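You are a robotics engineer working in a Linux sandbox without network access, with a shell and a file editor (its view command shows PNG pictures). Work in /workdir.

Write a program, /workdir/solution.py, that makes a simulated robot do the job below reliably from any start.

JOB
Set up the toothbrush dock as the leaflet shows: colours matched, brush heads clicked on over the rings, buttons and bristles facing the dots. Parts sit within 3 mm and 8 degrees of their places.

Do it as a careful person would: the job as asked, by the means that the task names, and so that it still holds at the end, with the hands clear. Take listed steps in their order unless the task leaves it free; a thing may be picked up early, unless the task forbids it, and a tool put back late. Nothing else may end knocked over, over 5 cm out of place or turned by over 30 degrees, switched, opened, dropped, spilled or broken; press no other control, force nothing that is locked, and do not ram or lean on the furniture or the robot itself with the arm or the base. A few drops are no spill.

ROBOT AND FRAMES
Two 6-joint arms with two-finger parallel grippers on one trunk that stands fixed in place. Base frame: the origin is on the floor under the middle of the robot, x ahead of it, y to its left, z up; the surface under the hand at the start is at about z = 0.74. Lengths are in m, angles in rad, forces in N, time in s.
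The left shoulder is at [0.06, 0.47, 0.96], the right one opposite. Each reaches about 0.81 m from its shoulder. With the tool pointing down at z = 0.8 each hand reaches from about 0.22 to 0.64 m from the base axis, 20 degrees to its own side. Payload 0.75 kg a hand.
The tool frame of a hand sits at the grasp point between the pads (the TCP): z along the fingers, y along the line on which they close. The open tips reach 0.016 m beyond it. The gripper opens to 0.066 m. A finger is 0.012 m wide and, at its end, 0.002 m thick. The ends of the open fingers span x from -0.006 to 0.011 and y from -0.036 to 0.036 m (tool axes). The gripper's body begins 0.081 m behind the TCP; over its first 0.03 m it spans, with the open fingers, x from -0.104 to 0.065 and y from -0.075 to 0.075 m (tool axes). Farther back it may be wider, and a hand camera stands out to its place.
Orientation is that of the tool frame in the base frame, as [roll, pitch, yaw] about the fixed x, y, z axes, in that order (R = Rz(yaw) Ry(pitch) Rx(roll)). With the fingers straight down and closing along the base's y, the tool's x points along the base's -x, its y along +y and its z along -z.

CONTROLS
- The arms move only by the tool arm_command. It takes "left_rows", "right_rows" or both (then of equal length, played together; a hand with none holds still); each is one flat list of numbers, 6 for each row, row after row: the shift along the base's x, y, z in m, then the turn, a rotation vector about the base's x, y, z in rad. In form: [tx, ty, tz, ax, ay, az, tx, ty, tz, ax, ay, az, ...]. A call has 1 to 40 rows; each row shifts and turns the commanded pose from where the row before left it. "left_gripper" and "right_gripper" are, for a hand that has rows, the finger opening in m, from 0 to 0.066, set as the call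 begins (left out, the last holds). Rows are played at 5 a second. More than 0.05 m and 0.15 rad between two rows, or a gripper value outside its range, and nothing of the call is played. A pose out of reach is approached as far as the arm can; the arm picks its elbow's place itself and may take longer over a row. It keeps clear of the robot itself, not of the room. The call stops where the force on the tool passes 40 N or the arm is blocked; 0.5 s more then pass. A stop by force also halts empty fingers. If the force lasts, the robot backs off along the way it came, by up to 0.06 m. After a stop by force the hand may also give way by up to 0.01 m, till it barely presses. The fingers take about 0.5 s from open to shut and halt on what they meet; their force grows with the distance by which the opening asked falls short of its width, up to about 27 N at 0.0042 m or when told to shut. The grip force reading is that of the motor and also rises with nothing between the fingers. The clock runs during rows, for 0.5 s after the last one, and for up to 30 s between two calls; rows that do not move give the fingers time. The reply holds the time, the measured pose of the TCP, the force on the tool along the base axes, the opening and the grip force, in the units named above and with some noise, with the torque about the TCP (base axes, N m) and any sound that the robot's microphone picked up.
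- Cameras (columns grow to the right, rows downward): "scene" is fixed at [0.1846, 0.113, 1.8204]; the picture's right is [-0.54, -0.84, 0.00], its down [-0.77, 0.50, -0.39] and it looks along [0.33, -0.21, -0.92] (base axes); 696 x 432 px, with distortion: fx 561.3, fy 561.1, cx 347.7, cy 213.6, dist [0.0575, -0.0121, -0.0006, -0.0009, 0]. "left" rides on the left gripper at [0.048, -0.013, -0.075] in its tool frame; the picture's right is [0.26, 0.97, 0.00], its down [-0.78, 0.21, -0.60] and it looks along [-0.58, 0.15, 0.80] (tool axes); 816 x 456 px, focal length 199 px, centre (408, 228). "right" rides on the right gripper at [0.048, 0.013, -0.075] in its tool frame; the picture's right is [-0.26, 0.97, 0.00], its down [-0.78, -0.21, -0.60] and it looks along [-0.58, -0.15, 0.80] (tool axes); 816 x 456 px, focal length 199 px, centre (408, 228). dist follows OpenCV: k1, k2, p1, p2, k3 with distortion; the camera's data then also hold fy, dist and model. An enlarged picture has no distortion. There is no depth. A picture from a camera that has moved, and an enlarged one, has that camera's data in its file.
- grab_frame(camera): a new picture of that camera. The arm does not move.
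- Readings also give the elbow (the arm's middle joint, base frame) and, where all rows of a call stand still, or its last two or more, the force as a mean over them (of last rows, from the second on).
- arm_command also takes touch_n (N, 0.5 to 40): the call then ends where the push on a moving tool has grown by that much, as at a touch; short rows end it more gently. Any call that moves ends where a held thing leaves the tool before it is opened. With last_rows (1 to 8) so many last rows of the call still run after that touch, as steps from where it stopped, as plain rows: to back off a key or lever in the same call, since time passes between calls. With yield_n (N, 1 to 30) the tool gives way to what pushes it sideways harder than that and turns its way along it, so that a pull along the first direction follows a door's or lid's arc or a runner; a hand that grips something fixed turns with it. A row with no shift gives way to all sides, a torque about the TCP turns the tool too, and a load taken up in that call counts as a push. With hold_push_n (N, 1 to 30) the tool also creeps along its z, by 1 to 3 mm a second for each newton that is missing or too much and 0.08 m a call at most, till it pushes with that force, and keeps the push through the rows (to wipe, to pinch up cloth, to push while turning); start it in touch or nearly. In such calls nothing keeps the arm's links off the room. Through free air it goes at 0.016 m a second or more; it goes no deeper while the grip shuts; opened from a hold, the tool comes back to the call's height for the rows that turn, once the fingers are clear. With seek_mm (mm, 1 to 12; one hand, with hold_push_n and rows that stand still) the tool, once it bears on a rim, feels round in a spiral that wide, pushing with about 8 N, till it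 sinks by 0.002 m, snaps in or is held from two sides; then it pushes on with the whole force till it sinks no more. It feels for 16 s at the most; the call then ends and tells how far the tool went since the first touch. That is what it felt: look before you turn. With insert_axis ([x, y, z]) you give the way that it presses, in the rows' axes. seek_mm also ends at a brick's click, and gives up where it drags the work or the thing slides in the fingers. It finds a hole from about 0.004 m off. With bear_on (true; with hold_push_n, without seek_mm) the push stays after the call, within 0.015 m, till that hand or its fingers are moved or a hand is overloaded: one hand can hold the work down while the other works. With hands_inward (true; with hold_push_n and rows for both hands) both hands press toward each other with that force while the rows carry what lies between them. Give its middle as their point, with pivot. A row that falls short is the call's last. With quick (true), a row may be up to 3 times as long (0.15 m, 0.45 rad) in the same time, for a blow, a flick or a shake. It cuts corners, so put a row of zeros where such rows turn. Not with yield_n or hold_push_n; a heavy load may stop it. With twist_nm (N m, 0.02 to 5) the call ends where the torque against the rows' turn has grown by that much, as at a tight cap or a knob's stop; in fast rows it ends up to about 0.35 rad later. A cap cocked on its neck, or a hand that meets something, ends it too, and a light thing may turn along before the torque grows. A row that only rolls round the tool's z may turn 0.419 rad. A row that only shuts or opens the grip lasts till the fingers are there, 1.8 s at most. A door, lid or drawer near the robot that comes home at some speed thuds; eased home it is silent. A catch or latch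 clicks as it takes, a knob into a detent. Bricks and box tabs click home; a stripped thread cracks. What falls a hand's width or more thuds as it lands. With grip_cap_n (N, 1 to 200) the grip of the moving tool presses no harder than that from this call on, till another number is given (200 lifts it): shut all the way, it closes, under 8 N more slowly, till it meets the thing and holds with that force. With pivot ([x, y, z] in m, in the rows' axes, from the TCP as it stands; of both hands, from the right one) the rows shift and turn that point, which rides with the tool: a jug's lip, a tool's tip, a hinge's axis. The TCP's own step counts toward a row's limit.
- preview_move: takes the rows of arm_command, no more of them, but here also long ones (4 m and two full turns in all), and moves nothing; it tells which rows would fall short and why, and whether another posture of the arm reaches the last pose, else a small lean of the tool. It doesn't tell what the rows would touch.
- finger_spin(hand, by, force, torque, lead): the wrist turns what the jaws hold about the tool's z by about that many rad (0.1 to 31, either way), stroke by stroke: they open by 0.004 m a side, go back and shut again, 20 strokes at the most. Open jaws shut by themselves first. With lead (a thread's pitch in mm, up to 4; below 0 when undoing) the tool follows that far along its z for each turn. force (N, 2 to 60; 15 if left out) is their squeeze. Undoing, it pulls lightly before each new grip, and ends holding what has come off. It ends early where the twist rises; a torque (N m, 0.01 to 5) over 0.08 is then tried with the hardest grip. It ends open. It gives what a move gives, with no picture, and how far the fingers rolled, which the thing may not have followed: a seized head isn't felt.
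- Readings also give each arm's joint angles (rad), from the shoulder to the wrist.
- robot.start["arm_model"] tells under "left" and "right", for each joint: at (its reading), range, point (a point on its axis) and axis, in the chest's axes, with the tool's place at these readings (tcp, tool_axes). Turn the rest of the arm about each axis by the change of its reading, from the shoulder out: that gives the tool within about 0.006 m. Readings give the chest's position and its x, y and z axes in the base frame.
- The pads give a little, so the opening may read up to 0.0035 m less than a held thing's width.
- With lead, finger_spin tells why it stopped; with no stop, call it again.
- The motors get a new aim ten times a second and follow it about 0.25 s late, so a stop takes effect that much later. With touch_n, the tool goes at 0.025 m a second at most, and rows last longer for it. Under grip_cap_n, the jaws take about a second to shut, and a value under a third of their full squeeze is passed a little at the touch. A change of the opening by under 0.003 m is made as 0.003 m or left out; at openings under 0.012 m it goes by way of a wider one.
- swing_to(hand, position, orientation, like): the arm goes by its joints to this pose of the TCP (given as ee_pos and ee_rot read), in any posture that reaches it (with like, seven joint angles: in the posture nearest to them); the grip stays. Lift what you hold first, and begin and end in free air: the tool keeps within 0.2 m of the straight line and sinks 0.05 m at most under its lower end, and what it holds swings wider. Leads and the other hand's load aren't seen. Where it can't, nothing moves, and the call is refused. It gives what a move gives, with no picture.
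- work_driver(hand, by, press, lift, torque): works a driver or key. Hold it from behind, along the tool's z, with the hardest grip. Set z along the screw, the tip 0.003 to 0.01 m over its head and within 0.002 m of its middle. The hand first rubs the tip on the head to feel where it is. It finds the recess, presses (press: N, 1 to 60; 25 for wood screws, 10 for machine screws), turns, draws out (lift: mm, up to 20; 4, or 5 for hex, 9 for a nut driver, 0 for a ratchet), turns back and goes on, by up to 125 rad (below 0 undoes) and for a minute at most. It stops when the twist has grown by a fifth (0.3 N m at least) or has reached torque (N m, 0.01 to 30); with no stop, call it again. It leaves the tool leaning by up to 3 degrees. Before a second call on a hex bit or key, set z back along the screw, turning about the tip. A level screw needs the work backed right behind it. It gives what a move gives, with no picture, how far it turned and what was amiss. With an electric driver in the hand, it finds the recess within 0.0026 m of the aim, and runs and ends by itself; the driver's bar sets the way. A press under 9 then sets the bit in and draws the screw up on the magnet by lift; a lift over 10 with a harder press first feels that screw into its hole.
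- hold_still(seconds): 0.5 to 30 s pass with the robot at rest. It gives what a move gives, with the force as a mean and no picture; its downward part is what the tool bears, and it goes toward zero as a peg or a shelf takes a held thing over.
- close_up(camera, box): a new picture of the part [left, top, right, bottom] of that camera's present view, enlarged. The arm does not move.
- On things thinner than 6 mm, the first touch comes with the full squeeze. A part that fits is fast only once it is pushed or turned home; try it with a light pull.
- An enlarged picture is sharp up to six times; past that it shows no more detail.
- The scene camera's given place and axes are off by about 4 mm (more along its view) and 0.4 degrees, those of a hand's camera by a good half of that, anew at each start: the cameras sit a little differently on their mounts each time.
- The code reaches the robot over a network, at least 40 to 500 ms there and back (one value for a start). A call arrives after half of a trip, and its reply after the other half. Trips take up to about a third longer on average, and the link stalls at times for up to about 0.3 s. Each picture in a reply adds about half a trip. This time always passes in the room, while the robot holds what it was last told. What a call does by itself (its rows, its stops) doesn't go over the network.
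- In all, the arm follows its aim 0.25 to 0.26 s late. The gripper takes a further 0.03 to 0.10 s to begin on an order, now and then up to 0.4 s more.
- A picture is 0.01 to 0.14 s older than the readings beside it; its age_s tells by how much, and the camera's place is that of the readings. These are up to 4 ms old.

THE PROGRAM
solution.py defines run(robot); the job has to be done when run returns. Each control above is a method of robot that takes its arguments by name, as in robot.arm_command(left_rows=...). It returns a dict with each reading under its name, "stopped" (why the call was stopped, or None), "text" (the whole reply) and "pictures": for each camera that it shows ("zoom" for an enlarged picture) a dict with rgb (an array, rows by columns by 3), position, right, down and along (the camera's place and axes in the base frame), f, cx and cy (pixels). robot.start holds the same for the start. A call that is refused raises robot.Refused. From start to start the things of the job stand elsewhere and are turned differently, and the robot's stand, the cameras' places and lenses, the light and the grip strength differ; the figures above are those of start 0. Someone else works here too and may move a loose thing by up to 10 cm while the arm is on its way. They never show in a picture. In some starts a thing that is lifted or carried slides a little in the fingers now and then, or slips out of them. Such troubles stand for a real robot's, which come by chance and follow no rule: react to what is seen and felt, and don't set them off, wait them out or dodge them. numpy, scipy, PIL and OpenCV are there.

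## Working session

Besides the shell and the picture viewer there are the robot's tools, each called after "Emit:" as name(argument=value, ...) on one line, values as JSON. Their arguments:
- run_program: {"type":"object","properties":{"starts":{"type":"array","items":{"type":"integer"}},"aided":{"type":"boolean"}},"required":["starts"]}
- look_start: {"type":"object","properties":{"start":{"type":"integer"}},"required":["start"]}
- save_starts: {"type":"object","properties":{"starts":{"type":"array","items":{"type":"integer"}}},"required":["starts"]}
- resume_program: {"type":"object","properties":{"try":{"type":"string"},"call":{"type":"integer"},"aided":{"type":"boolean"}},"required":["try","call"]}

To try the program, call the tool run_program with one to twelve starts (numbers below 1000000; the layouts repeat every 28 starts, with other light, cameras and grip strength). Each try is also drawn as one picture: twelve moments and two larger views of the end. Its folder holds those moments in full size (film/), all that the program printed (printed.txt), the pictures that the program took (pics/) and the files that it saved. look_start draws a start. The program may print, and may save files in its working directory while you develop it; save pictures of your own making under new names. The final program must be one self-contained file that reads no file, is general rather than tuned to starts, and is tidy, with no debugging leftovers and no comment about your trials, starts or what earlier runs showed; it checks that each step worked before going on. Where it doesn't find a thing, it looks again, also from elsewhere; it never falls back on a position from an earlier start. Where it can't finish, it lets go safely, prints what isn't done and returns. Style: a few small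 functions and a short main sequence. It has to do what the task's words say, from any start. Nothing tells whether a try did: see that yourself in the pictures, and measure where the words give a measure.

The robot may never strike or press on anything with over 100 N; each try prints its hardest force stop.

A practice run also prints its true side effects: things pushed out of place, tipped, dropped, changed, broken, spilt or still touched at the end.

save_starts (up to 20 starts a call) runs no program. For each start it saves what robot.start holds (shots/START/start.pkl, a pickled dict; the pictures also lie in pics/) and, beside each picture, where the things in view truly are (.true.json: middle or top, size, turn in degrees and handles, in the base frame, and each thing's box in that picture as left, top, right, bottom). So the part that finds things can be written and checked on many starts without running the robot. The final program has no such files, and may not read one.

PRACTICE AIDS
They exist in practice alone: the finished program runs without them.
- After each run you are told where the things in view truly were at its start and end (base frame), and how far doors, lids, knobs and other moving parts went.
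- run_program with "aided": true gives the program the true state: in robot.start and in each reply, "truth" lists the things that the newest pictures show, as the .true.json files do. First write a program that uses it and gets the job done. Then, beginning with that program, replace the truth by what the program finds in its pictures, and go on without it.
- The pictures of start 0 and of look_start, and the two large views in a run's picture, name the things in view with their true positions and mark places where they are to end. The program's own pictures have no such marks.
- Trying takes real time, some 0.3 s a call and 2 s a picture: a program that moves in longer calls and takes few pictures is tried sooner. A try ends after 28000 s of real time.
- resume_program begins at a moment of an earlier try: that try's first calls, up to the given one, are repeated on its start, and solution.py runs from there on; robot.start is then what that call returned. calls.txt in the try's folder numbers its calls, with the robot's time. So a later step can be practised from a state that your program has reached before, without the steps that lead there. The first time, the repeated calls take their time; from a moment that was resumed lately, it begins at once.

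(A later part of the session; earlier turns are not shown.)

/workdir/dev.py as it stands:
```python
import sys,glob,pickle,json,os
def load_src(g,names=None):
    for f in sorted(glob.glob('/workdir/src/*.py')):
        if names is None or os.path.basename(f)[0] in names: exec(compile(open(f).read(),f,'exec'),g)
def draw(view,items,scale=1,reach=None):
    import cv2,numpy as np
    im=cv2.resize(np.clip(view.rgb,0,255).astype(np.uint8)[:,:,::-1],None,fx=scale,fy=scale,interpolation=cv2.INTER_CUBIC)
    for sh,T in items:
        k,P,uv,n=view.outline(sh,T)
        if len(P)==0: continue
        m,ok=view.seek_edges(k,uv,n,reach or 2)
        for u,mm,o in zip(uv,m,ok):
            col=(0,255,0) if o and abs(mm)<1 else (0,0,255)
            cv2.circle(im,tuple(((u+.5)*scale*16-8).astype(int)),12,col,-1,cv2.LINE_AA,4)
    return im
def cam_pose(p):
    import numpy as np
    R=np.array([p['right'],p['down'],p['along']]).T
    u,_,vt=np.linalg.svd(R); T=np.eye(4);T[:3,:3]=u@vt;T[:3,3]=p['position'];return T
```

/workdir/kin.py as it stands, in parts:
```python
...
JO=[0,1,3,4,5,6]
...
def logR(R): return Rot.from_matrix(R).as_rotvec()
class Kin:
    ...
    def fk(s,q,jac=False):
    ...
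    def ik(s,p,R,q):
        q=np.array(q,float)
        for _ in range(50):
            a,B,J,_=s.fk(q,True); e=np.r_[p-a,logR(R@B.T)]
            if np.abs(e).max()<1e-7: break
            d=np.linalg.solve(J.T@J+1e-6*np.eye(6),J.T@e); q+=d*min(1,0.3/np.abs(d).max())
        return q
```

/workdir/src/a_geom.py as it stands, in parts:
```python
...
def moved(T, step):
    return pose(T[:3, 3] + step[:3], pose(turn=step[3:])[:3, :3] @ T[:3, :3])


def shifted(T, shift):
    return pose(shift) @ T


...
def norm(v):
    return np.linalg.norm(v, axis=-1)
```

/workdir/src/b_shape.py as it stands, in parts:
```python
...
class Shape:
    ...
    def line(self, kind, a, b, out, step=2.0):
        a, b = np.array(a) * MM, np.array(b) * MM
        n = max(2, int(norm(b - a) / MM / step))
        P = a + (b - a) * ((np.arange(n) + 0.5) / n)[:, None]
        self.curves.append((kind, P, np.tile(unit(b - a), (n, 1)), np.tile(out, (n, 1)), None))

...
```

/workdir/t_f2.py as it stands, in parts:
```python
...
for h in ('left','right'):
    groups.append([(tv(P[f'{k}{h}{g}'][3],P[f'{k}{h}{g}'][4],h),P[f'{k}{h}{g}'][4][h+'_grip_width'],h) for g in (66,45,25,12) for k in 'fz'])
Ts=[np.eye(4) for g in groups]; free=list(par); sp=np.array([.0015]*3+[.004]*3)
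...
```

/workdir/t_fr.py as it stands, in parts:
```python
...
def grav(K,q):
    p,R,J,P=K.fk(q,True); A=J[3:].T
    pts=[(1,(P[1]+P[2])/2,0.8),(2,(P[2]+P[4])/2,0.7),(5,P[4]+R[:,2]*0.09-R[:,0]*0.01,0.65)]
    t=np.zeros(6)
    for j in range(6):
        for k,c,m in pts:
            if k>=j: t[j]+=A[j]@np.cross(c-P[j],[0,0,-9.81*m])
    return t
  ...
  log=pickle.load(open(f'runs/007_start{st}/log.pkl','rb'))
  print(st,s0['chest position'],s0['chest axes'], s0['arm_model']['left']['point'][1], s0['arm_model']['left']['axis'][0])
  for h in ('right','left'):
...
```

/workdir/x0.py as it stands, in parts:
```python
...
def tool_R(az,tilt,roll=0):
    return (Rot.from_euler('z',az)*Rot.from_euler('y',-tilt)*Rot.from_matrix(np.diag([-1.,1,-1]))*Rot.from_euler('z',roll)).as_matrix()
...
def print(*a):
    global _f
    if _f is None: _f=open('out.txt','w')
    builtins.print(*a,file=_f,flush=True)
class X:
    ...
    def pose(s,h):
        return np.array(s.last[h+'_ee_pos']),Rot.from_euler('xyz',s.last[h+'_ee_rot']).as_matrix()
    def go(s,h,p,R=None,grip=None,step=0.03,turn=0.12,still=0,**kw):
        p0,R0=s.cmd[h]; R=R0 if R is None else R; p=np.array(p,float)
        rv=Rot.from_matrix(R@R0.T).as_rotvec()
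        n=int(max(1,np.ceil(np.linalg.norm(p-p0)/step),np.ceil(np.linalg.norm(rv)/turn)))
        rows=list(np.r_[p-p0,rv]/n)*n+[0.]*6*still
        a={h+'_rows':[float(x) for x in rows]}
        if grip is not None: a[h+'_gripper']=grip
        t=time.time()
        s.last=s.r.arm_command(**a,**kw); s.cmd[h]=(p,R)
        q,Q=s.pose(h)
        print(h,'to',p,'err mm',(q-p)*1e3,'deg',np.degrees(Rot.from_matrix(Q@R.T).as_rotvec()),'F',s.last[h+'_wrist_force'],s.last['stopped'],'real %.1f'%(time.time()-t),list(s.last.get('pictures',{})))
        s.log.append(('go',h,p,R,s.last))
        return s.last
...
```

```bash
cd /workdir && cat > t_fr3.py <<'EOF'
exec(open('t_fr.py').read().split('for st in')[0])
np.set_printoptions(formatter={'float':lambda v:'%5.1f'%v})
for st in (5,27,13):
  s0=pickle.load(open(f'shots/{st}/start.pkl','rb'))
  log=pickle.load(open(f'runs/007_start{st}/log.pkl','rb'))
  for h in ('right','left'):
    K=Kin(s0,h); prev=None; A=[];y=[]; d0=np.zeros(6)
    for l in log:
        if l[0]!='go' or l[1]!=h: continue
        r=l[4]; q=np.array(r[h+'_joint angles'])[JO]; qc=K.ik(l[2],l[3],q)
        qe=K.ik(l[2]-(l[2]-prev[0])*.15,Rot.from_rotvec(-.15*logR(l[3]@prev[1].T)).as_matrix()@l[3],qc) if prev else qc
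        prev=(l[2],l[3]); d=qc-qe
        p,R,J,_=K.fk(qc,True); Ji=np.linalg.inv(J); B=np.c_[Ji[:,:3],Ji[:,3:]@R]; g=grav(K,q)
        for j in range(6):
            if abs(d[j])<0.008: continue
            e=np.eye(6)[j]; s=np.sign(d[j])
            A.append(np.r_[-B[j],e*s,e*g[j],e*s*abs(g[j]),j]); y.append((qc-q)[j]*1e3)
    A=np.array(A);y=np.array(y); jj=A[:,-1]; A=A[:,:-1]
    x=np.linalg.solve(A.T@A+np.diag([.01]*12+[.02]*6+[1,.1,.1,10,10,10]),A.T@y); res=A@x-y
    print(st,h,'off',x[:6],'w',x[6:12],'sag',x[12:18],'w*g',x[18:21],'res',np.array([res[jj==j].std() for j in range(6)]), s0[h+'_ee_rot'])
EOF
python3 t_fr3.py
```

```text
5 right off [  2.6   1.4   6.5 -10.0 -19.6  -1.0] w [  2.1   3.1  31.2   2.8   4.5   2.5] sag [  0.0  -3.8  -4.7  -1.7   8.4   3.4] w*g [  0.0   3.0  -8.6] res [  2.0   4.6   4.7   3.8   5.2   3.5] [-3.136, -0.009, -3.14]
5 left off [ -1.7   1.2  14.6  20.3 -19.8  -0.3] w [  3.6  15.4   1.5   3.8   6.3   5.6] sag [  0.0  -5.5  -0.7 -20.5   4.8   7.1] w*g [  0.0   1.1   2.7] res [  2.6   3.4   4.6   3.4   4.5   3.9] [3.128, -0.007, 3.14]
27 right off [  0.6   1.6   4.5  -9.4 -21.0  -2.4] w [  3.2   8.1  -2.8   1.3   2.2   4.2] sag [  0.0  -3.7  -1.0 -22.5 -53.5   4.7] w*g [  0.0   2.1   3.8] res [  1.9   4.5   4.9   3.6   3.7   4.2] [-3.138, -0.009, -3.14]
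27 left off [ -0.6   0.4  12.4  21.7 -19.4  -0.9] w [  3.7  13.2  -5.6   3.9   3.9   5.6] sag [  0.0  -4.3  -2.0 -33.5 -17.1   4.8] w*g [  0.0   1.4   5.1] res [  3.0   3.7   6.2   2.2   4.2   3.5] [3.129, -0.009, 3.14]
13 right off [  2.1   1.9   6.3 -11.0 -20.1  -1.5] w [  2.3   3.9   1.2   2.4   4.6   3.8] sag [  0.0  -2.6  -4.6 -28.0 -24.1  -4.4] w*g [  0.0   2.9   3.0] res [  1.5   4.7   3.8   2.5   3.2   3.0] [-3.134, -0.009, -3.14]
13 left off [ -0.7   1.4   8.2  22.3 -11.1   1.2] w [  1.0   7.2  -5.7   2.1   4.1   3.8] sag [  0.0  -3.1  -3.1  13.7  -2.4   2.4] w*g [  0.0   2.0   4.8] res [  2.9   3.1   6.0   2.3   3.7   2.9] [3.129, -0.009, 3.14]
```

```bash
cd /workdir && cat > src/e_arm.py <<'EOF'


# ---------------------------------------------------------------- arms

UPPER_ARM, FOREARM, HAND = np.array([0.06, 0.0, 0.3]), 0.3, 0.1998
TOOL_AXES = np.array([[0, 0, 1], [0, 1, 0], [-1, 0, 0]], float)
JOINT_LOW = np.array([-3.05, -1.81, 0.04, -3.05, 0.0, -3.05])
JOINT_HIGH = np.array([3.05, 1.22, 3.1, 3.05, 2.19, 3.05])
OPEN = 0.066


def about(axis, angle):
    """Rotation matrices about the x, y or z axis (0, 1, 2)."""
    R = np.zeros(np.shape(angle) + (3, 3))
    i, j = (axis + 1) % 3, (axis + 2) % 3
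    R[..., axis, axis] = 1
    R[..., i, i] = R[..., j, j] = np.cos(angle)
    R[..., j, i], R[..., i, j] = np.sin(angle), -np.sin(angle)
    return R


def forward(shoulder, q):
    """Tool poses for joint angles (... x 6)."""
    q = np.moveaxis(np.asarray(q, float), -1, 0)
    upper = about(2, q[0]) @ about(1, q[1])
    fore = upper @ about(1, q[2] - np.pi / 2)
    T = np.zeros(q.shape[1:] + (4, 4))
    T[..., :3, :3] = fore @ about(0, q[3]) @ about(1, q[4]) @ about(0, q[5]) @ TOOL_AXES
    T[..., :3, 3] = shoulder + upper @ UPPER_ARM + FOREARM * fore[..., 0] + HAND * T[..., :3, 2]
    T[..., 3, 3] = 1
    return T


def backward(shoulder, T):
    """Joint angles for tool poses; out of reach the elbow comes out straight."""
    w = T[..., :3, 3] - HAND * T[..., :3, 2] - shoulder
    a, d, crook = norm(UPPER_ARM), norm(w), np.arctan2(UPPER_ARM[0], UPPER_ARM[2])
    elbow = np.arccos(np.clip((d ** 2 - a ** 2 - FOREARM ** 2) / (2 * a * FOREARM), -1, 1))
    lean = np.arccos(w[..., 2] / d) - np.arctan2(FOREARM * np.sin(elbow), a + FOREARM * np.cos(elbow))
    q = [np.arctan2(w[..., 1], w[..., 0]), lean - crook, elbow + crook]
    M = np.swapaxes(about(2, q[0]) @ about(1, q[1] + q[2] - np.pi / 2), -1, -2) @ T[..., :3, :3] @ TOOL_AXES.T
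    return np.stack(q + [np.arctan2(M[..., 1, 0], -M[..., 2, 0]), np.arccos(np.clip(M[..., 0, 0], -1, 1)),
                         np.arctan2(M[..., 0, 1], M[..., 0, 2])], -1)


def jacobian(shoulder, q, point=(0, 0, 0)):
    """How a point of the tool shifts, and the tool turns, with each joint."""
    T = forward(shoulder, q + np.r_[np.zeros((1, 6)), np.eye(6) * 1e-5]) @ pose(point)
    return np.array([gap(T[0], B) for B in T[1:]]).T / 1e-5


def friction(q):
    """For each joint: how far its aim must be set off against gravity, and its dead band to either side."""
    elbow = UPPER_ARM[0] * np.cos(q[1]) + UPPER_ARM[2] * np.sin(q[1])
    fore = FOREARM * np.sin(q[1] + q[2])
    hand = 0.09 * (np.sin(q[1] + q[2]) * np.cos(q[4]) + np.cos(q[1] + q[2]) * np.sin(q[4]) * np.cos(q[3]))
    on_elbow = 9.8 * fore + 6.4 * hand
    on_shoulder = 17.2 * elbow + on_elbow
    sag = np.array([0, -3.7 * on_shoulder, -3.0 * on_elbow, 0, 0, 0])
    return sag * 1e-3, np.array([2.7, 7 + 2.1 * on_shoulder, 3.2 * on_elbow, 3.5, 3.5, 4.0]) * 1e-3


class Stopped(Exception):
    """A move met something or lost its load."""


class Arm:
    """One arm, driven by its joints' true angles: the readings plus the offsets that the camera has shown."""

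    def __init__(self, robot, side):
        self.robot, self.side = robot, side
        start = robot.start
        self.shoulder = np.add(start["chest position"], np.array(start["arm_model"][side]["point"][1]) @ start["chest axes"])
        self.offset, self.slack, self.opening = np.zeros(6), np.zeros(6), OPEN
        self.take(start)

    def take(self, reply):
        self.reply = reply
        read = pose(reply[self.side + "_ee_pos"], Rotation.from_euler("xyz", reply[self.side + "_ee_rot"]).as_matrix())
        self.read = backward(self.shoulder, read)
        self.width = reply[self.side + "_grip_width"]
        self.force = np.array(reply[self.side + "_wrist_force"])

    @property
    def q(self):
        return self.read + self.offset

    @property
    def tool(self):
        return forward(self.shoulder, self.q)

    def aim_for(self, read, slack):
        return forward(self.shoulder, read + friction(read)[0] + slack)

    def send(self, aims, opening=None, **options):
        """Plays the rows that lead through these aims, the first being the present one."""
        rows = []
        for A, B in zip(aims, aims[1:]):
            step = gap(A, B)
            n = int(max(norm(step[:3]) / 0.049, norm(step[3:]) / 0.148)) + 1
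            rows += [step / n] * n
        if opening is not None:
            self.opening = options[self.side + "_gripper"] = float(np.clip(opening, 0, OPEN))
        for i in range(0, len(rows), 40):
            self.take(self.robot.arm_command(**{self.side + "_rows": np.ravel(rows[i:i + 40]).tolist()}, **options))
            if self.reply["stopped"]:
                break

    def follow(self, path, opening=None, rest=0, **options):
        """Moves through a list of joint angles, one a row, with the aims set ahead by the joints' friction."""
        begin, read, slack = self.read, self.read, self.slack
        aims = [self.aim_for(read, slack)]
        for q in path:
            step = q - self.offset - read
            slack = np.where(np.abs(step) > 4e-4, np.sign(step) * friction(read + step)[1], slack)
            if len(aims) == 1 and len(path) > 1:
                aims.append(self.aim_for(read, slack))
            read = read + step
            aims.append(self.aim_for(read, slack))
        self.send(aims + aims[-1:] * rest, opening, **options)
        band = friction(self.read)[1]
        went = (np.abs(self.read - begin) > 4e-3) & (np.abs(slack) > 0.99 * friction(read)[1]) & (slack * (self.read - begin) > 0)
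        self.miss = read - self.read
        self.slack = np.where(went, np.sign(slack) * band, np.clip(slack + read - self.read, -band, band))

    def joints(self, T):
        return backward(self.shoulder, T)

    def glide(self, goal, step=0.012, **options):
        """Moves the tool along a straight line."""
        start = self.tool
        way = gap(start, goal)
        n = int(max(norm(way[:3]) / step, norm(way[3:]) / (5 * step))) + 1
        self.follow([self.joints(moved(start, way * (k + 1) / n)) for k in range(n)], **options)
EOF
cat > xa.py <<'EOF'
import sys; sys.path.insert(0,'/workdir')
from dev import *
from x0 import print,tool_R
import pickle,time
EOF
cat > solution.py <<'EOF'
exec(open('/workdir/xa.py').read()); load_src(globals(),'ae')
np.set_printoptions(precision=1,suppress=True,linewidth=190,formatter={'float':lambda v:'%5.1f'%v})
def run(robot):
    L,R=Arm(robot,'left'),Arm(robot,'right'); rng=np.random.default_rng(1)
    L.glide(pose([.3,.45,1.1],tool_R(0,0)),step=.03)
    rec=[]
    R.glide(pose([.35,-.1,1.05],tool_R(0,0)),step=.03)
    for trial in range(18):
        mode=trial%3
        if mode==0: G=pose([rng.uniform(.33,.40),rng.uniform(-.08,.05),0.95],tool_R(rng.uniform(.7,1.5),rng.uniform(15,30)*DEG))
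        R.glide(shifted(G,[rng.uniform(-.03,.03),rng.uniform(-.03,.03),.05]),step=.03)
        R.glide(G); out=[]
        for it in range(7):
            e=gap(R.tool,G); out.append(e)
            print(trial,mode,it,e*1e3,R.miss*1e3,R.slack*1e3)
            if it==6: break
            J=jacobian(R.shoulder,R.q)
            if mode==0: dq=np.linalg.solve(J,e)
            if mode==1: dq=np.r_[np.linalg.solve(J[:3,:3],e[:3]),0,0,0]
            if mode==2:
                R.send([R.aim_for(R.read,R.slack),shifted(R.aim_for(R.read,R.slack),e[:3])]); continue
            R.follow([R.q+dq])
        rec.append((mode,out))
    pickle.dump(rec,open('rec.pkl','wb'))
EOF
python3 -c "
exec(open('/workdir/xa.py').read()); load_src(globals(),'ae')
import builtins
class Rb: start=pickle.load(open('shots/0/start.pkl','rb'))
for h in ('left','right'):
    a=Arm(Rb,h); builtins.print(a.q,Rb.start[h+'_joint angles'],a.tool[:3,3],Rb.start[h+'_ee_pos'],friction(a.q))
"
```

```text
[-0.9981  0.7309  0.792  -0.0007  1.6341 -0.9965] [0.998, 0.731, 0.0, 0.791, 0.0, 1.634, 0.995] [0.3534 0.0149 0.958 ] [0.3534, 0.0149, 0.958] (array([ 0.    , -0.0264, -0.0088,  0.    ,  0.    ,  0.    ]), array([0.0027, 0.022 , 0.0094, 0.0035, 0.0035, 0.004 ]))
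[ 0.4905 -0.0615  1.6868  0.0015  1.5268  0.4908] [0.49, -0.059, 0.0, 1.684, 0.002, 1.529, 0.489] [ 0.3587 -0.31    1.0471] [0.3587, -0.31, 1.0471] (array([ 0.    , -0.0135, -0.0088,  0.    ,  0.    ,  0.    ]), array([0.0027, 0.0146, 0.0094, 0.0035, 0.0035, 0.004 ]))
```

Emit:
run_program(starts=[27], aided=true)

```text
start 27: the program ran to its end; ended at 177 s after 146 calls; force stops 0; side effects: none; picture: runs/010_start27/film.png
truly, at the start (base frame, m): toothbrush dock middle [0.424, -0.041, 0.761], turned -137.0 degrees; teal toothbrush handle middle [0.429, 0.311, 0.82], turned -78.0 degrees; teal marker ring middle [0.556, -0.453, 0.749], turned -153.0 degrees; pink toothbrush handle middle [0.52, 0.217, 0.82], turned -78.0 degrees; pink marker ring middle [0.416, -0.5, 0.744], turned 35.0 degrees; blue toothbrush handle middle [0.451, 0.203, 0.82], turned -78.0 degrees; blue marker ring middle [0.48, -0.237, 0.744], turned 98.0 degrees; yellow toothbrush handle middle [0.498, 0.325, 0.82], turned -78.0 degrees; yellow marker ring middle [0.434, -0.336, 0.749], turned 130.0 degrees; rinse beaker middle [0.634, -0.192, 0.781], turned 41.0 degrees; sand timer middle [0.427, 0.254, 0.785], turned 30.0 degrees; brush head middle [0.468, -0.299, 0.785], turned -90.0 degrees; brush head middle [0.468, -0.343, 0.785], turned -90.0 degrees; brush head middle [0.468, -0.387, 0.785], turned -90.0 degrees; brush head middle [0.468, -0.431, 0.785], turned -90.0 degrees; brush head tray middle [0.465, -0.365, 0.749], turned -90.0 degrees
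truly, at the end (base frame, m): toothbrush dock middle [0.424, -0.041, 0.761], turned -137.0 degrees; teal toothbrush handle middle [0.429, 0.311, 0.82], turned -78.0 degrees; teal marker ring middle [0.556, -0.453, 0.749], turned -153.0 degrees; pink toothbrush handle middle [0.52, 0.217, 0.82], turned -78.0 degrees; pink marker ring middle [0.416, -0.5, 0.744], turned 35.0 degrees; blue toothbrush handle middle [0.451, 0.203, 0.82], turned -78.0 degrees; blue marker ring middle [0.48, -0.237, 0.744], turned 98.0 degrees; yellow toothbrush handle middle [0.498, 0.325, 0.82], turned -78.0 degrees; yellow marker ring middle [0.434, -0.336, 0.749], turned 130.0 degrees; rinse beaker middle [0.634, -0.192, 0.781], turned 41.0 degrees; sand timer middle [0.427, 0.254, 0.785], turned 30.0 degrees; brush head middle [0.468, -0.299, 0.785], turned -90.0 degrees; brush head middle [0.468, -0.343, 0.785], turned -90.0 degrees; brush head middle [0.468, -0.387, 0.785], turned -90.0 degrees; brush head middle [0.468, -0.431, 0.785], turned -90.0 degrees; handle tray middle [0.435, 0.256, 0.748], turned -78.0 degrees
```

```bash
cd /workdir; head -42 runs/010_start27/out.txt; python3 -c "
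import pickle,numpy as np
np.set_printoptions(precision=2,suppress=True,linewidth=190)
rec=pickle.load(open('runs/010_start27/rec.pkl','rb'))
for m in range(3):
    E=np.array([o for k,o in rec if k==m])*1e3
    print(m); print(np.linalg.norm(E[:,:,:2],axis=2)); print('z',np.sqrt((E[:,:,2]**2).mean(0)),'rot',np.sqrt((E[:,:,3:]**2).sum(2).mean(0)))
"
```

```text
0 0 0 [ -0.3  -0.2   0.5  -2.0  -2.4   5.0] [  0.4  -1.7   1.2  -0.6   0.5  -5.2] [ -2.7  21.2  10.1  -3.5  -3.5   4.0]
0 0 1 [ -0.8  -0.1   1.0   2.3   2.2  -6.5] [  1.4  -2.6   1.1  -1.2   1.7   9.0] [ -1.3 -21.2  10.1  -3.5   3.5  -4.0]
0 0 2 [ -0.3   1.0   0.9   3.3  -2.6   3.9] [  0.9  -0.8  -0.4   0.6  -3.4  -3.0] [  2.7 -21.2   9.7  -2.9   3.5   4.0]
0 0 3 [  0.5  -0.6  -0.1  -1.6  -0.4   1.0] [ -1.3  -0.5   0.9   0.2   0.4  -2.7] [  1.4 -21.2  10.1   3.5  -3.1  -4.0]
0 0 4 [  0.8  -0.3  -0.1  -3.2  -3.7  -6.0] [  1.0   1.7  -2.5  -9.4   3.1   9.6] [ -1.7 -19.5   7.6   3.5   3.5  -4.0]
0 0 5 [ -2.1  -0.0  -3.6  -6.2   7.8   8.5] [  0.6   3.3   3.4   9.5   1.0 -11.4] [  2.7  21.2 -10.1  -3.5   3.5   4.0]
0 0 6 [  0.6   1.5   0.9   5.9  -1.2  -3.5] [  0.3   2.1  -5.0  -0.7  -2.3   5.0] [  2.7  21.1  10.1   3.5   1.2  -4.0]
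1 1 0 [ -0.4   1.3  -1.1   7.4  -2.6   3.5] [  0.8  -0.6   7.1   1.1 -14.5  -0.7] [  2.7  21.2  10.1  -3.5  -3.5   4.0]
1 1 1 [ -1.3  -1.2  -2.5   1.1   0.9  -0.5] [  1.5   0.2   5.8  -1.9   2.3   4.4] [  2.7  21.2 -10.1  -3.5  -1.2   4.0]
1 1 2 [  1.3   2.0   3.9  15.7  -6.9   1.9] [ -1.1  -0.2  -9.8   2.8  -0.4  -5.6] [  1.6 -21.2  10.1  -0.7  -1.6   4.0]
1 1 3 [ -0.5  -1.0  -2.7   0.3   1.6   0.5] [  0.1   2.2   3.0  -0.7   2.6   1.9] [ -2.6 -19.0 -10.1  -1.4   0.9   4.0]
1 1 4 [ -0.6   0.5   0.7   5.2  -0.6   0.5] [  1.3   0.5  -3.6   0.1   4.2   0.9] [ -1.2  21.2  10.1  -1.3   3.5   4.0]
1 1 5 [  0.0   1.5   0.6   6.6  -1.9   1.5] [  1.1   2.3  -4.9  -0.0  -0.8  -1.1] [  2.7 -18.9  10.1  -1.3   2.7   2.9]
1 1 6 [ -0.4  -1.6  -5.0  -4.0   5.7  -2.5] [ -0.9   3.7   7.3   0.6  -0.6   2.2] [  1.8  21.2 -10.1  -0.7   2.1   4.0]
2 2 0 [ -0.6   1.4  -2.1  -1.7   2.3   1.0] [  1.7   6.5  -4.8   1.1   1.0   0.3] [  2.7  21.1 -10.1  -3.5  -3.5   4.0]
2 2 1 [ -0.5  -0.0  -0.6  -3.2   3.7   0.0] [  1.7   6.5  -4.8   1.1   1.0   0.3] [  2.7  21.1 -10.1  -3.5  -3.5   4.0]
2 2 2 [ -0.3  -0.5  -0.7  -3.2   3.7   0.0] [  1.7   6.5  -4.8   1.1   1.0   0.3] [  2.7  21.1 -10.1  -3.5  -3.5   4.0]
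2 2 3 [ -0.7  -1.4  -1.1  -8.1   5.7  -0.0] [  1.7   6.5  -4.8   1.1   1.0   0.3] [  2.7  21.1 -10.1  -3.5  -3.5   4.0]
2 2 4 [ -0.4  -1.5  -0.3  -8.1   5.7  -0.0] [  1.7   6.5  -4.8   1.1   1.0   0.3] [  2.7  21.1 -10.1  -3.5  -3.5   4.0]
2 2 5 [  0.2  -0.5   2.8  -5.9   3.7  -2.0] [  1.7   6.5  -4.8   1.1   1.0   0.3] [  2.7  21.1 -10.1  -3.5  -3.5   4.0]
2 2 6 [  0.6   0.1   4.2  -2.4   1.6  -1.6] [  1.7   6.5  -4.8   1.1   1.0   0.3] [  2.7  21.1 -10.1  -3.5  -3.5   4.0]
3 0 0 [  1.8   1.5  -0.4   1.0  -2.4   1.5] [ -1.2   6.8  -9.1  -0.1   0.0  -2.9] [ -2.7  20.0   9.9   3.5  -3.5  -4.0]
3 0 1 [ -1.2  -1.3  -0.5  -7.4   1.3   0.6] [  1.5  -2.0   2.9  -4.5   5.9   2.4] [ -1.2  20.1  -9.9   3.5  -3.5  -4.0]
3 0 2 [ -0.6   1.6   1.4   5.1  -1.8  -1.1] [  2.5  -0.8  -2.0  -0.4  -2.5   4.2] [  2.7 -20.1   9.9  -3.5   3.5   4.0]
3 0 3 [ -2.2  -0.4  -2.5  -3.7   6.5   2.8] [  1.5   0.4   5.9   4.6   0.6  -2.9] [  2.7 -19.7  -9.9  -3.5  -2.9   4.0]
3 0 4 [  0.9   0.2   1.4   1.0   1.0  -2.1] [ -1.6   0.9  -6.2   1.4   5.1   0.2] [  1.1 -18.9   9.9   3.5   3.5  -3.8]
3 0 5 [  1.6   0.1   1.5   1.0  -2.4  -7.5] [ -0.8   0.8  -5.8  -5.7   2.7   9.2] [ -2.7  20.1  -9.9   3.5   3.5   4.0]
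3 0 6 [ -1.1  -0.1  -1.1  -2.1   5.4  -1.2] [  0.7   1.0   0.6   2.6   3.2   1.3] [ -2.0  20.1  -9.9  -3.5   3.5   4.0]
4 1 0 [  1.8   0.7  -0.6   1.5  -7.1  -9.3] [  1.2   3.2  -1.5 -12.2  -7.1  15.3] [ -2.7  20.0   9.9   3.5  -3.5  -4.0]
4 1 1 [  0.0  -0.3  -0.8  -4.6  -1.8  -4.9] [ -1.3   3.5  -5.2   3.1   8.7  -4.9] [ -2.7  20.1  -9.9   3.5  -3.5  -4.0]
4 1 2 [ -0.6  -0.3   0.6  -4.1  -1.0  -6.4] [  0.6  -1.7   0.1  -0.5   3.3   3.1] [ -2.1  18.4   9.9   3.0  -0.2  -0.9]
4 1 3 [ -0.2   0.3   1.2  -2.2  -3.5  -2.9] [  0.1  -2.4   0.7   1.3  -1.6  -4.7] [  2.7 -20.1   9.9   3.5  -1.8  -4.0]
4 1 4 [  0.1   0.3   1.1  -2.2  -3.5  -1.9] [ -0.2  -1.2  -1.2   1.0   0.1  -2.2] [  2.5 -20.1   8.7   3.5  -1.7  -4.0]
4 1 5 [ -0.7  -1.9  -3.2 -12.4  -0.7  -1.7] [  0.1   0.2   8.3  -4.2  -0.8   1.0] [  2.6 -19.9 -10.0   3.5  -2.6  -3.0]
4 1 6 [  1.0   1.8   3.1   2.6  -9.0  -2.8] [  0.0  -0.6  -7.0   1.0  -1.2   2.1] [ -2.7  19.5   9.9   3.5  -3.5  -0.8]
5 2 0 [  1.8  -0.1  -2.6  -4.1  -1.0  -3.4] [ -1.5   7.0  -3.3  -5.0  -1.0   3.6] [ -2.7  20.0  -9.9   3.5  -3.5  -4.0]
5 2 1 [ -0.8  -0.2   0.3  -4.1  -1.0  -4.4] [ -1.5   7.0  -3.3  -5.0  -1.0   3.6] [ -2.7  20.0  -9.9   3.5  -3.5  -4.0]
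5 2 2 [ -1.0  -0.4   0.1  -4.1  -1.0  -4.4] [ -1.5   7.0  -3.3  -5.0  -1.0   3.6] [ -2.7  20.0  -9.9   3.5  -3.5  -4.0]
5 2 3 [ -1.3  -0.8  -0.2  -7.4   1.2  -2.4] [ -1.5   7.0  -3.3  -5.0  -1.0   3.6] [ -2.7  20.0  -9.9   3.5  -3.5  -4.0]
5 2 4 [ -1.4  -0.9  -0.1  -7.4   1.2  -2.4] [ -1.5   7.0  -3.3  -5.0  -1.0   3.6] [ -2.7  20.0  -9.9   3.5  -3.5  -4.0]
5 2 5 [ -0.5  -0.1   2.5  -4.1  -1.0  -2.4] [ -1.5   7.0  -3.3  -5.0  -1.0   3.6] [ -2.7  20.0  -9.9   3.5  -3.5  -4.0]
5 2 6 [ -0.1   0.2   2.8  -3.5  -3.6  -2.3] [ -1.5   7.0  -3.3  -5.0  -1.0   3.6] [ -2.7  20.0  -9.9   3.5  -3.5  -4.0]
0
[[0.36 0.79 1.   0.83 0.89 2.07 1.59]
 [2.35 1.77 1.65 2.2  0.96 1.65 1.06]
 [2.55 1.37 0.77 0.94 1.58 0.83 1.5 ]
 [1.74 1.04 0.99 0.58 1.31 1.95 0.38]
 [1.04 3.05 3.52 1.65 0.7  1.78 2.31]
 [0.19 0.43 1.39 1.62 0.84 2.08 0.33]]
z [1.98 1.79 2.97 1.61 1.58 2.23 1.96] rot [7.59 8.41 8.42 7.01 5.47 8.94 8.4 ]
1
[[1.31 1.78 2.37 1.14 0.73 1.46 1.68]
 [1.96 0.34 0.65 0.3  0.3  2.05 2.05]
 [2.03 1.66 1.02 1.36 0.58 0.87 1.81]
 [1.75 1.94 0.47 0.63 0.88 1.99 0.38]
 [0.86 2.59 2.42 2.56 3.06 1.71 0.96]
 [2.11 0.48 0.82 1.4  1.52 1.58 1.78]]
z [1.72 2.11 2.4  3.7  1.43 1.98 3.42] rot [10.72  9.39 11.38 11.14 10.54  9.83  9.2 ]
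2
[[1.48 0.47 0.6  1.59 1.58 0.59 0.63]
 [1.85 0.79 1.05 1.51 1.65 0.48 0.17]
 [2.33 2.25 0.28 0.28 0.5  0.69 0.72]
 [3.   3.52 1.26 0.94 1.38 1.38 1.28]
 [0.75 0.65 0.59 0.75 0.57 0.82 0.51]
 [0.88 0.63 0.73 0.76 0.73 0.47 0.43]]
z [1.88 2.87 0.79 0.56 1.22 2.16 2.26] rot [6.23 7.94 7.93 8.92 8.19 7.17 6.8 ]
```

```bash
cd /workdir && cat > t_q.py <<'EOF'
import pickle,numpy as np
from scipy.ndimage import gaussian_filter1d as gf
np.set_printoptions(precision=2,suppress=True,linewidth=190)
from kin import *
rec=pickle.load(open('runs/008_start27/rec.pkl','rb'))[:129]
K=Kin(pickle.load(open('shots/27/start.pkl','rb')),'right')
qc=np.array([r[1] for r in rec]); qm=np.array([r[5] for r in rec])
d=(qc[:,1]-qc[0,1])*1e3
for a,b in ((0,30),(30,90),(90,129)):
    pass
E=(qm-qc)*1e3
# table by commanded position
print('cmd  | J3 J4 J5 J6 error in passes')
for v in range(58,-62,-2):
    idx=[i for i in range(len(d)) if abs(d[i]-v)<.1]
    print('%4d'%v,' | '.join(('+' if i==0 or d[i]>d[i-1] else '-')+' '.join('%4.0f'%x for x in E[i,[3,4,5]]) for i in sorted(idx,key=lambda i:0 if 30<=i<90 else 1)))
EOF
python3 t_q.py
```

```text
cmd  | J3 J4 J5 J6 error in passes
  58 +   4   -7   -9
  56 -   6   -5   -7 | +   4   -7   -7
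  54 -   8   -3   -5 | +   3  -10   -5
  52 -   8  -11   -3 | +   5   -8  -13
  50 -  10   -9   -6 | +   7   -6  -13
  48 -  12   -9  -11 | +   5  -13  -13
  46 -  14   -7   -9 | +   7  -12  -11
  44 -  16   -5   -7 | +   4  -16  -11
  42 -   8   -3   -5 | +   3  -14  -10
  40 -   6  -10   -3 | +   1  -12   -8
  38 -   8   -8   -1 | +   3  -10   -6
  36 -  10   -6    1 | +   3   -9   -6
  34 -  12   -4   -9 | +   5   -9  -15
  32 -  13   -4   -9 | +   7   -9  -13
  30 -  11  -10   -5 | +   4  -12  -11
  28 -  10   -8   -3 | +   6   -8  -10
  26 -  12   -3   -3 | +   5   -6   -8
  24 -  12   -6   -1 | +   5  -11  -13
  22 -  14   -8  -13 | +   7   -9  -13
  20 -  16   -6  -13 | +   9   -7  -13
  18 -  14   -4  -11 | +   4  -11   -9
  16 -  13   -7   -9 | +   6   -9  -11 | +   2   -7   -7
  14 -  15   -5   -7 | +   8   -8  -10 | +   4   -5   -7
  12 -  13  -10   -7 | +  10  -10  -19 | +   5   -3   -7
  10 -  15   -8   -5 | +  12   -8  -19 | +   7  -10  -15
   8 -  16   -6   -4 | +   9   -6  -17 | +   9  -11  -13
   6 -  18   -4  -13 | +   5   -9  -16 | +   5  -14  -11
   4 -  16   -9  -13 | +   7   -7  -16 | +   7  -12   -9
   2 -  18   -7  -11 | +   9   -5  -16 | +   9  -10   -7
   0 -  18   -5  -10 | +   8   -1  -14 | +   4  -12   -5
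  -2 -  17   -3  -10 | +   6  -10   -7
  -4 -  15   -1   -8 | +  10   -8  -18
  -6 -  14    1   -6 | +  10   -6  -18
  -8 -  11   -6   -4 | +   9   -9  -16
 -10 -  13   -5   -4 | +   9   -7  -16
 -12 -  15   -3  -14 | +   9   -7  -14
 -14 -  13   -1  -12 | +   6  -12  -12
 -16 -  15    1  -10 | +   8  -10  -12
 -18 -  14   -4   -8 | +  10   -8  -10
 -20 -  14   -2   -6 | +   5  -15   -8
 -22 -  14    0   -6 | +   7  -13   -9
 -24 -  16    0  -11 | +   9  -11   -9
 -26 -  18    2  -16 | +  11  -10  -21
 -28 -  18    2  -14 | +  10   -8  -19
 -30 -  17   -8  -12 | +  10   -8  -17
 -32 -  19   -6  -13 | +   8  -11  -15
 -34 -  17   -6  -11 | +  10   -9  -15
 -36 -  18   -4   -9 | +   9  -11  -13
 -38 -  20   -3   -9 | +  11   -9  -11
 -40 -  22   -1  -21 | +   8  -15   -7
 -42 -  20  -12  -19 | +  10  -13   -7
 -44 -  20  -10  -17 | +  12  -11  -19
 -46 -  21   -8  -15 | +  12   -9  -17
 -48 -  23   -6  -16 | +   9  -16  -15
 -50 -  21   -4  -14 | +   7  -14  -13
 -52 -  23   -2  -16 | +   9  -12  -12
 -54 -  20  -12  -14 | +   9  -12  -10
 -56 -  22  -10  -14 | +  10  -10   -8
 -58 -  10  -10   -8 | +  10  -10   -8
 -60 -  12   -8   -6 | +  12   -8   -8
```

```bash
cd /workdir && cat > t_q.py <<'EOF'
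import pickle,numpy as np
from scipy.ndimage import gaussian_filter1d as gf
np.set_printoptions(precision=2,suppress=True,linewidth=190)
from kin import *
rec=pickle.load(open('runs/008_start27/rec.pkl','rb'))[:129]
K=Kin(pickle.load(open('shots/27/start.pkl','rb')),'right')
Rc=Rot.from_matrix([K.fk(r[1])[1] for r in rec]); Rm=Rot.from_matrix([K.fk(r[5])[1] for r in rec])
def coords(R):
    q=R.as_quat(); q=q*np.sign(q[:,1:2]); M=R.as_matrix()
    ang=2*np.arccos(q[:,3]); rv=q[:,:3]/np.sin(ang/2)[:,None]*ang[:,None]
    out={}
    for i in range(4): out['quat%d'%i]=q[:,i]
    for i in range(3):
        out['rv%d'%i]=rv[:,i]; out['eul%d'%i]=np.unwrap(R.as_euler('xyz')[:,i]); out['rel%d'%i]=(R*Rc[0].inv()).as_rotvec()[:,i]; out['tool%d'%i]=(Rc[0].inv()*R).as_rotvec()[:,i]
        for j in range(3): out['m%d%d'%(i,j)]=M[:,i,j]
    return out
C,M=coords(Rc),coords(Rm)
for k in C:
    e=M[k]-C[k]; e=e-gf(e,4); rate=np.abs(np.diff(C[k])).mean()
    steps=np.geomspace(rate*2.1,rate*14,800)
    P=np.abs(np.exp(2j*np.pi*C[k][None]/steps[:,None])@e)/np.sqrt(len(e)*(e**2).sum())*1.414
    print(k,'rate %.4f'%rate,'rms %.4f'%e.std(),'best step %.4f'%steps[P.argmax()],'corr %.2f'%P.max())
EOF
python3 t_q.py
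```

```text
quat0 rate 0.0008 rms 0.0012 best step 0.0062 corr 0.30
quat1 rate 0.0006 rms 0.0006 best step 0.0054 corr 0.30
quat2 rate 0.0006 rms 0.0007 best step 0.0020 corr 0.26
quat3 rate 0.0014 rms 0.0011 best step 0.0084 corr 0.32
rv0 rate 0.0015 rms 0.0034 best step 0.0138 corr 0.30
eul0 rate 0.0028 rms 0.0017 best step 0.0075 corr 0.27
rel0 rate 0.0003 rms 0.0018 best step 0.0019 corr 0.22
tool0 rate 0.0017 rms 0.0014 best step 0.0107 corr 0.31
m00 rate 0.0023 rms 0.0020 best step 0.0212 corr 0.28
m01 rate 0.0010 rms 0.0018 best step 0.0079 corr 0.48
m02 rate 0.0026 rms 0.0018 best step 0.0158 corr 0.35
rv1 rate 0.0035 rms 0.0026 best step 0.0217 corr 0.27
eul1 rate 0.0022 rms 0.0022 best step 0.0069 corr 0.24
rel1 rate 0.0033 rms 0.0021 best step 0.0204 corr 0.33
tool1 rate 0.0022 rms 0.0022 best step 0.0131 corr 0.27
m10 rate 0.0010 rms 0.0019 best step 0.0062 corr 0.28
m11 rate 0.0010 rms 0.0018 best step 0.0093 corr 0.33
m12 rate 0.0002 rms 0.0016 best step 0.0020 corr 0.29
rv2 rate 0.0019 rms 0.0020 best step 0.0213 corr 0.29
eul2 rate 0.0026 rms 0.0029 best step 0.0238 corr 0.28
rel2 rate 0.0014 rms 0.0025 best step 0.0133 corr 0.32
tool2 rate 0.0024 rms 0.0026 best step 0.0219 corr 0.28
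m20 rate 0.0020 rms 0.0020 best step 0.0067 corr 0.23
m21 rate 0.0026 rms 0.0015 best step 0.0107 corr 0.27
m22 rate 0.0009 rms 0.0009 best step 0.0057 corr 0.28
```

```bash
cd /workdir && cat > solution.py <<'EOF'
exec(open('/workdir/xa.py').read()); load_src(globals(),'ae')
def run(robot):
    L,R=Arm(robot,'left'),Arm(robot,'right')
    L.glide(pose([.42,.2,1.05],tool_R(-.6,20*DEG)),step=.03)
    R.glide(pose([.35,-.1,1.05],tool_R(0,0)),step=.03)
    R.glide(pose([.36,-.03,.93],tool_R(1.2,25*DEG)),step=.02)
    rec=[]; A={a.side:a.read+friction(a.read)[0]+a.slack for a in (L,R)}
    def go(steps,tag):
        kw={}
        for a in (L,R):
            rows=[]
            for s in steps:
                rows+=list(gap(forward(a.shoulder,A[a.side]),forward(a.shoulder,A[a.side]+s))); A[a.side]=A[a.side]+s
            kw[a.side+'_rows']=[float(x) for x in rows]
        r=robot.arm_command(**kw); rec.append((tag,np.sum(steps,0),r))
    E=np.eye(6)*1e-3
    go([E[0]*0]*3,'0')
    for j in (0,2,3,4):
        n=(10,0,16,12,12)[j]
        for s in [2]*n+[-2]*n: go([E[j]*s],'s%d'%j)
        big=(20,0,40,30,30)[j]
        for s in (0,0,1,1,1,1,1,1,-3,-3): go([-E[j]*big,E[j]*0,E[j]*(big+s)/2,E[j]*(big+s)/2,E[j]*0],'e%d'%j)
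    pickle.dump(rec,open('rec.pkl','wb'))
EOF
```

```text
(no output)
```

Emit:
run_program(starts=[27], aided=true)

```text
start 27: the program ran to its end; ended at 179 s after 144 calls; force stops 0; side effects: none; picture: runs/011_start27/film.png
truly, at the start (base frame, m): toothbrush dock middle [0.424, -0.041, 0.761], turned -137.0 degrees; teal toothbrush handle middle [0.429, 0.311, 0.82], turned -78.0 degrees; teal marker ring middle [0.556, -0.453, 0.749], turned -153.0 degrees; pink toothbrush handle middle [0.52, 0.217, 0.82], turned -78.0 degrees; pink marker ring middle [0.416, -0.5, 0.744], turned 35.0 degrees; blue toothbrush handle middle [0.451, 0.203, 0.82], turned -78.0 degrees; blue marker ring middle [0.48, -0.237, 0.744], turned 98.0 degrees; yellow toothbrush handle middle [0.498, 0.325, 0.82], turned -78.0 degrees; yellow marker ring middle [0.434, -0.336, 0.749], turned 130.0 degrees; rinse beaker middle [0.634, -0.192, 0.781], turned 41.0 degrees; sand timer middle [0.427, 0.254, 0.785], turned 30.0 degrees; brush head middle [0.468, -0.299, 0.785], turned -90.0 degrees; brush head middle [0.468, -0.343, 0.785], turned -90.0 degrees; brush head middle [0.468, -0.387, 0.785], turned -90.0 degrees; brush head middle [0.468, -0.431, 0.785], turned -90.0 degrees; brush head tray middle [0.465, -0.365, 0.749], turned -90.0 degrees
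truly, at the end (base frame, m): toothbrush dock middle [0.424, -0.041, 0.761], turned -137.0 degrees; teal toothbrush handle middle [0.429, 0.311, 0.82], turned -78.0 degrees; teal marker ring middle [0.556, -0.453, 0.749], turned -153.0 degrees; pink toothbrush handle middle [0.52, 0.217, 0.82], turned -78.0 degrees; pink marker ring middle [0.416, -0.5, 0.744], turned 35.0 degrees; blue toothbrush handle middle [0.451, 0.203, 0.82], turned -78.0 degrees; blue marker ring middle [0.48, -0.237, 0.744], turned 98.0 degrees; yellow toothbrush handle middle [0.498, 0.325, 0.82], turned -78.0 degrees; yellow marker ring middle [0.434, -0.336, 0.749], turned 130.0 degrees; rinse beaker middle [0.634, -0.192, 0.781], turned 41.0 degrees; sand timer middle [0.427, 0.254, 0.785], turned 30.0 degrees; brush head middle [0.468, -0.299, 0.785], turned -90.0 degrees; brush head middle [0.468, -0.343, 0.785], turned -90.0 degrees; brush head middle [0.468, -0.387, 0.785], turned -90.0 degrees; brush head middle [0.468, -0.431, 0.785], turned -90.0 degrees; handle tray middle [0.435, 0.256, 0.748], turned -78.0 degrees
```

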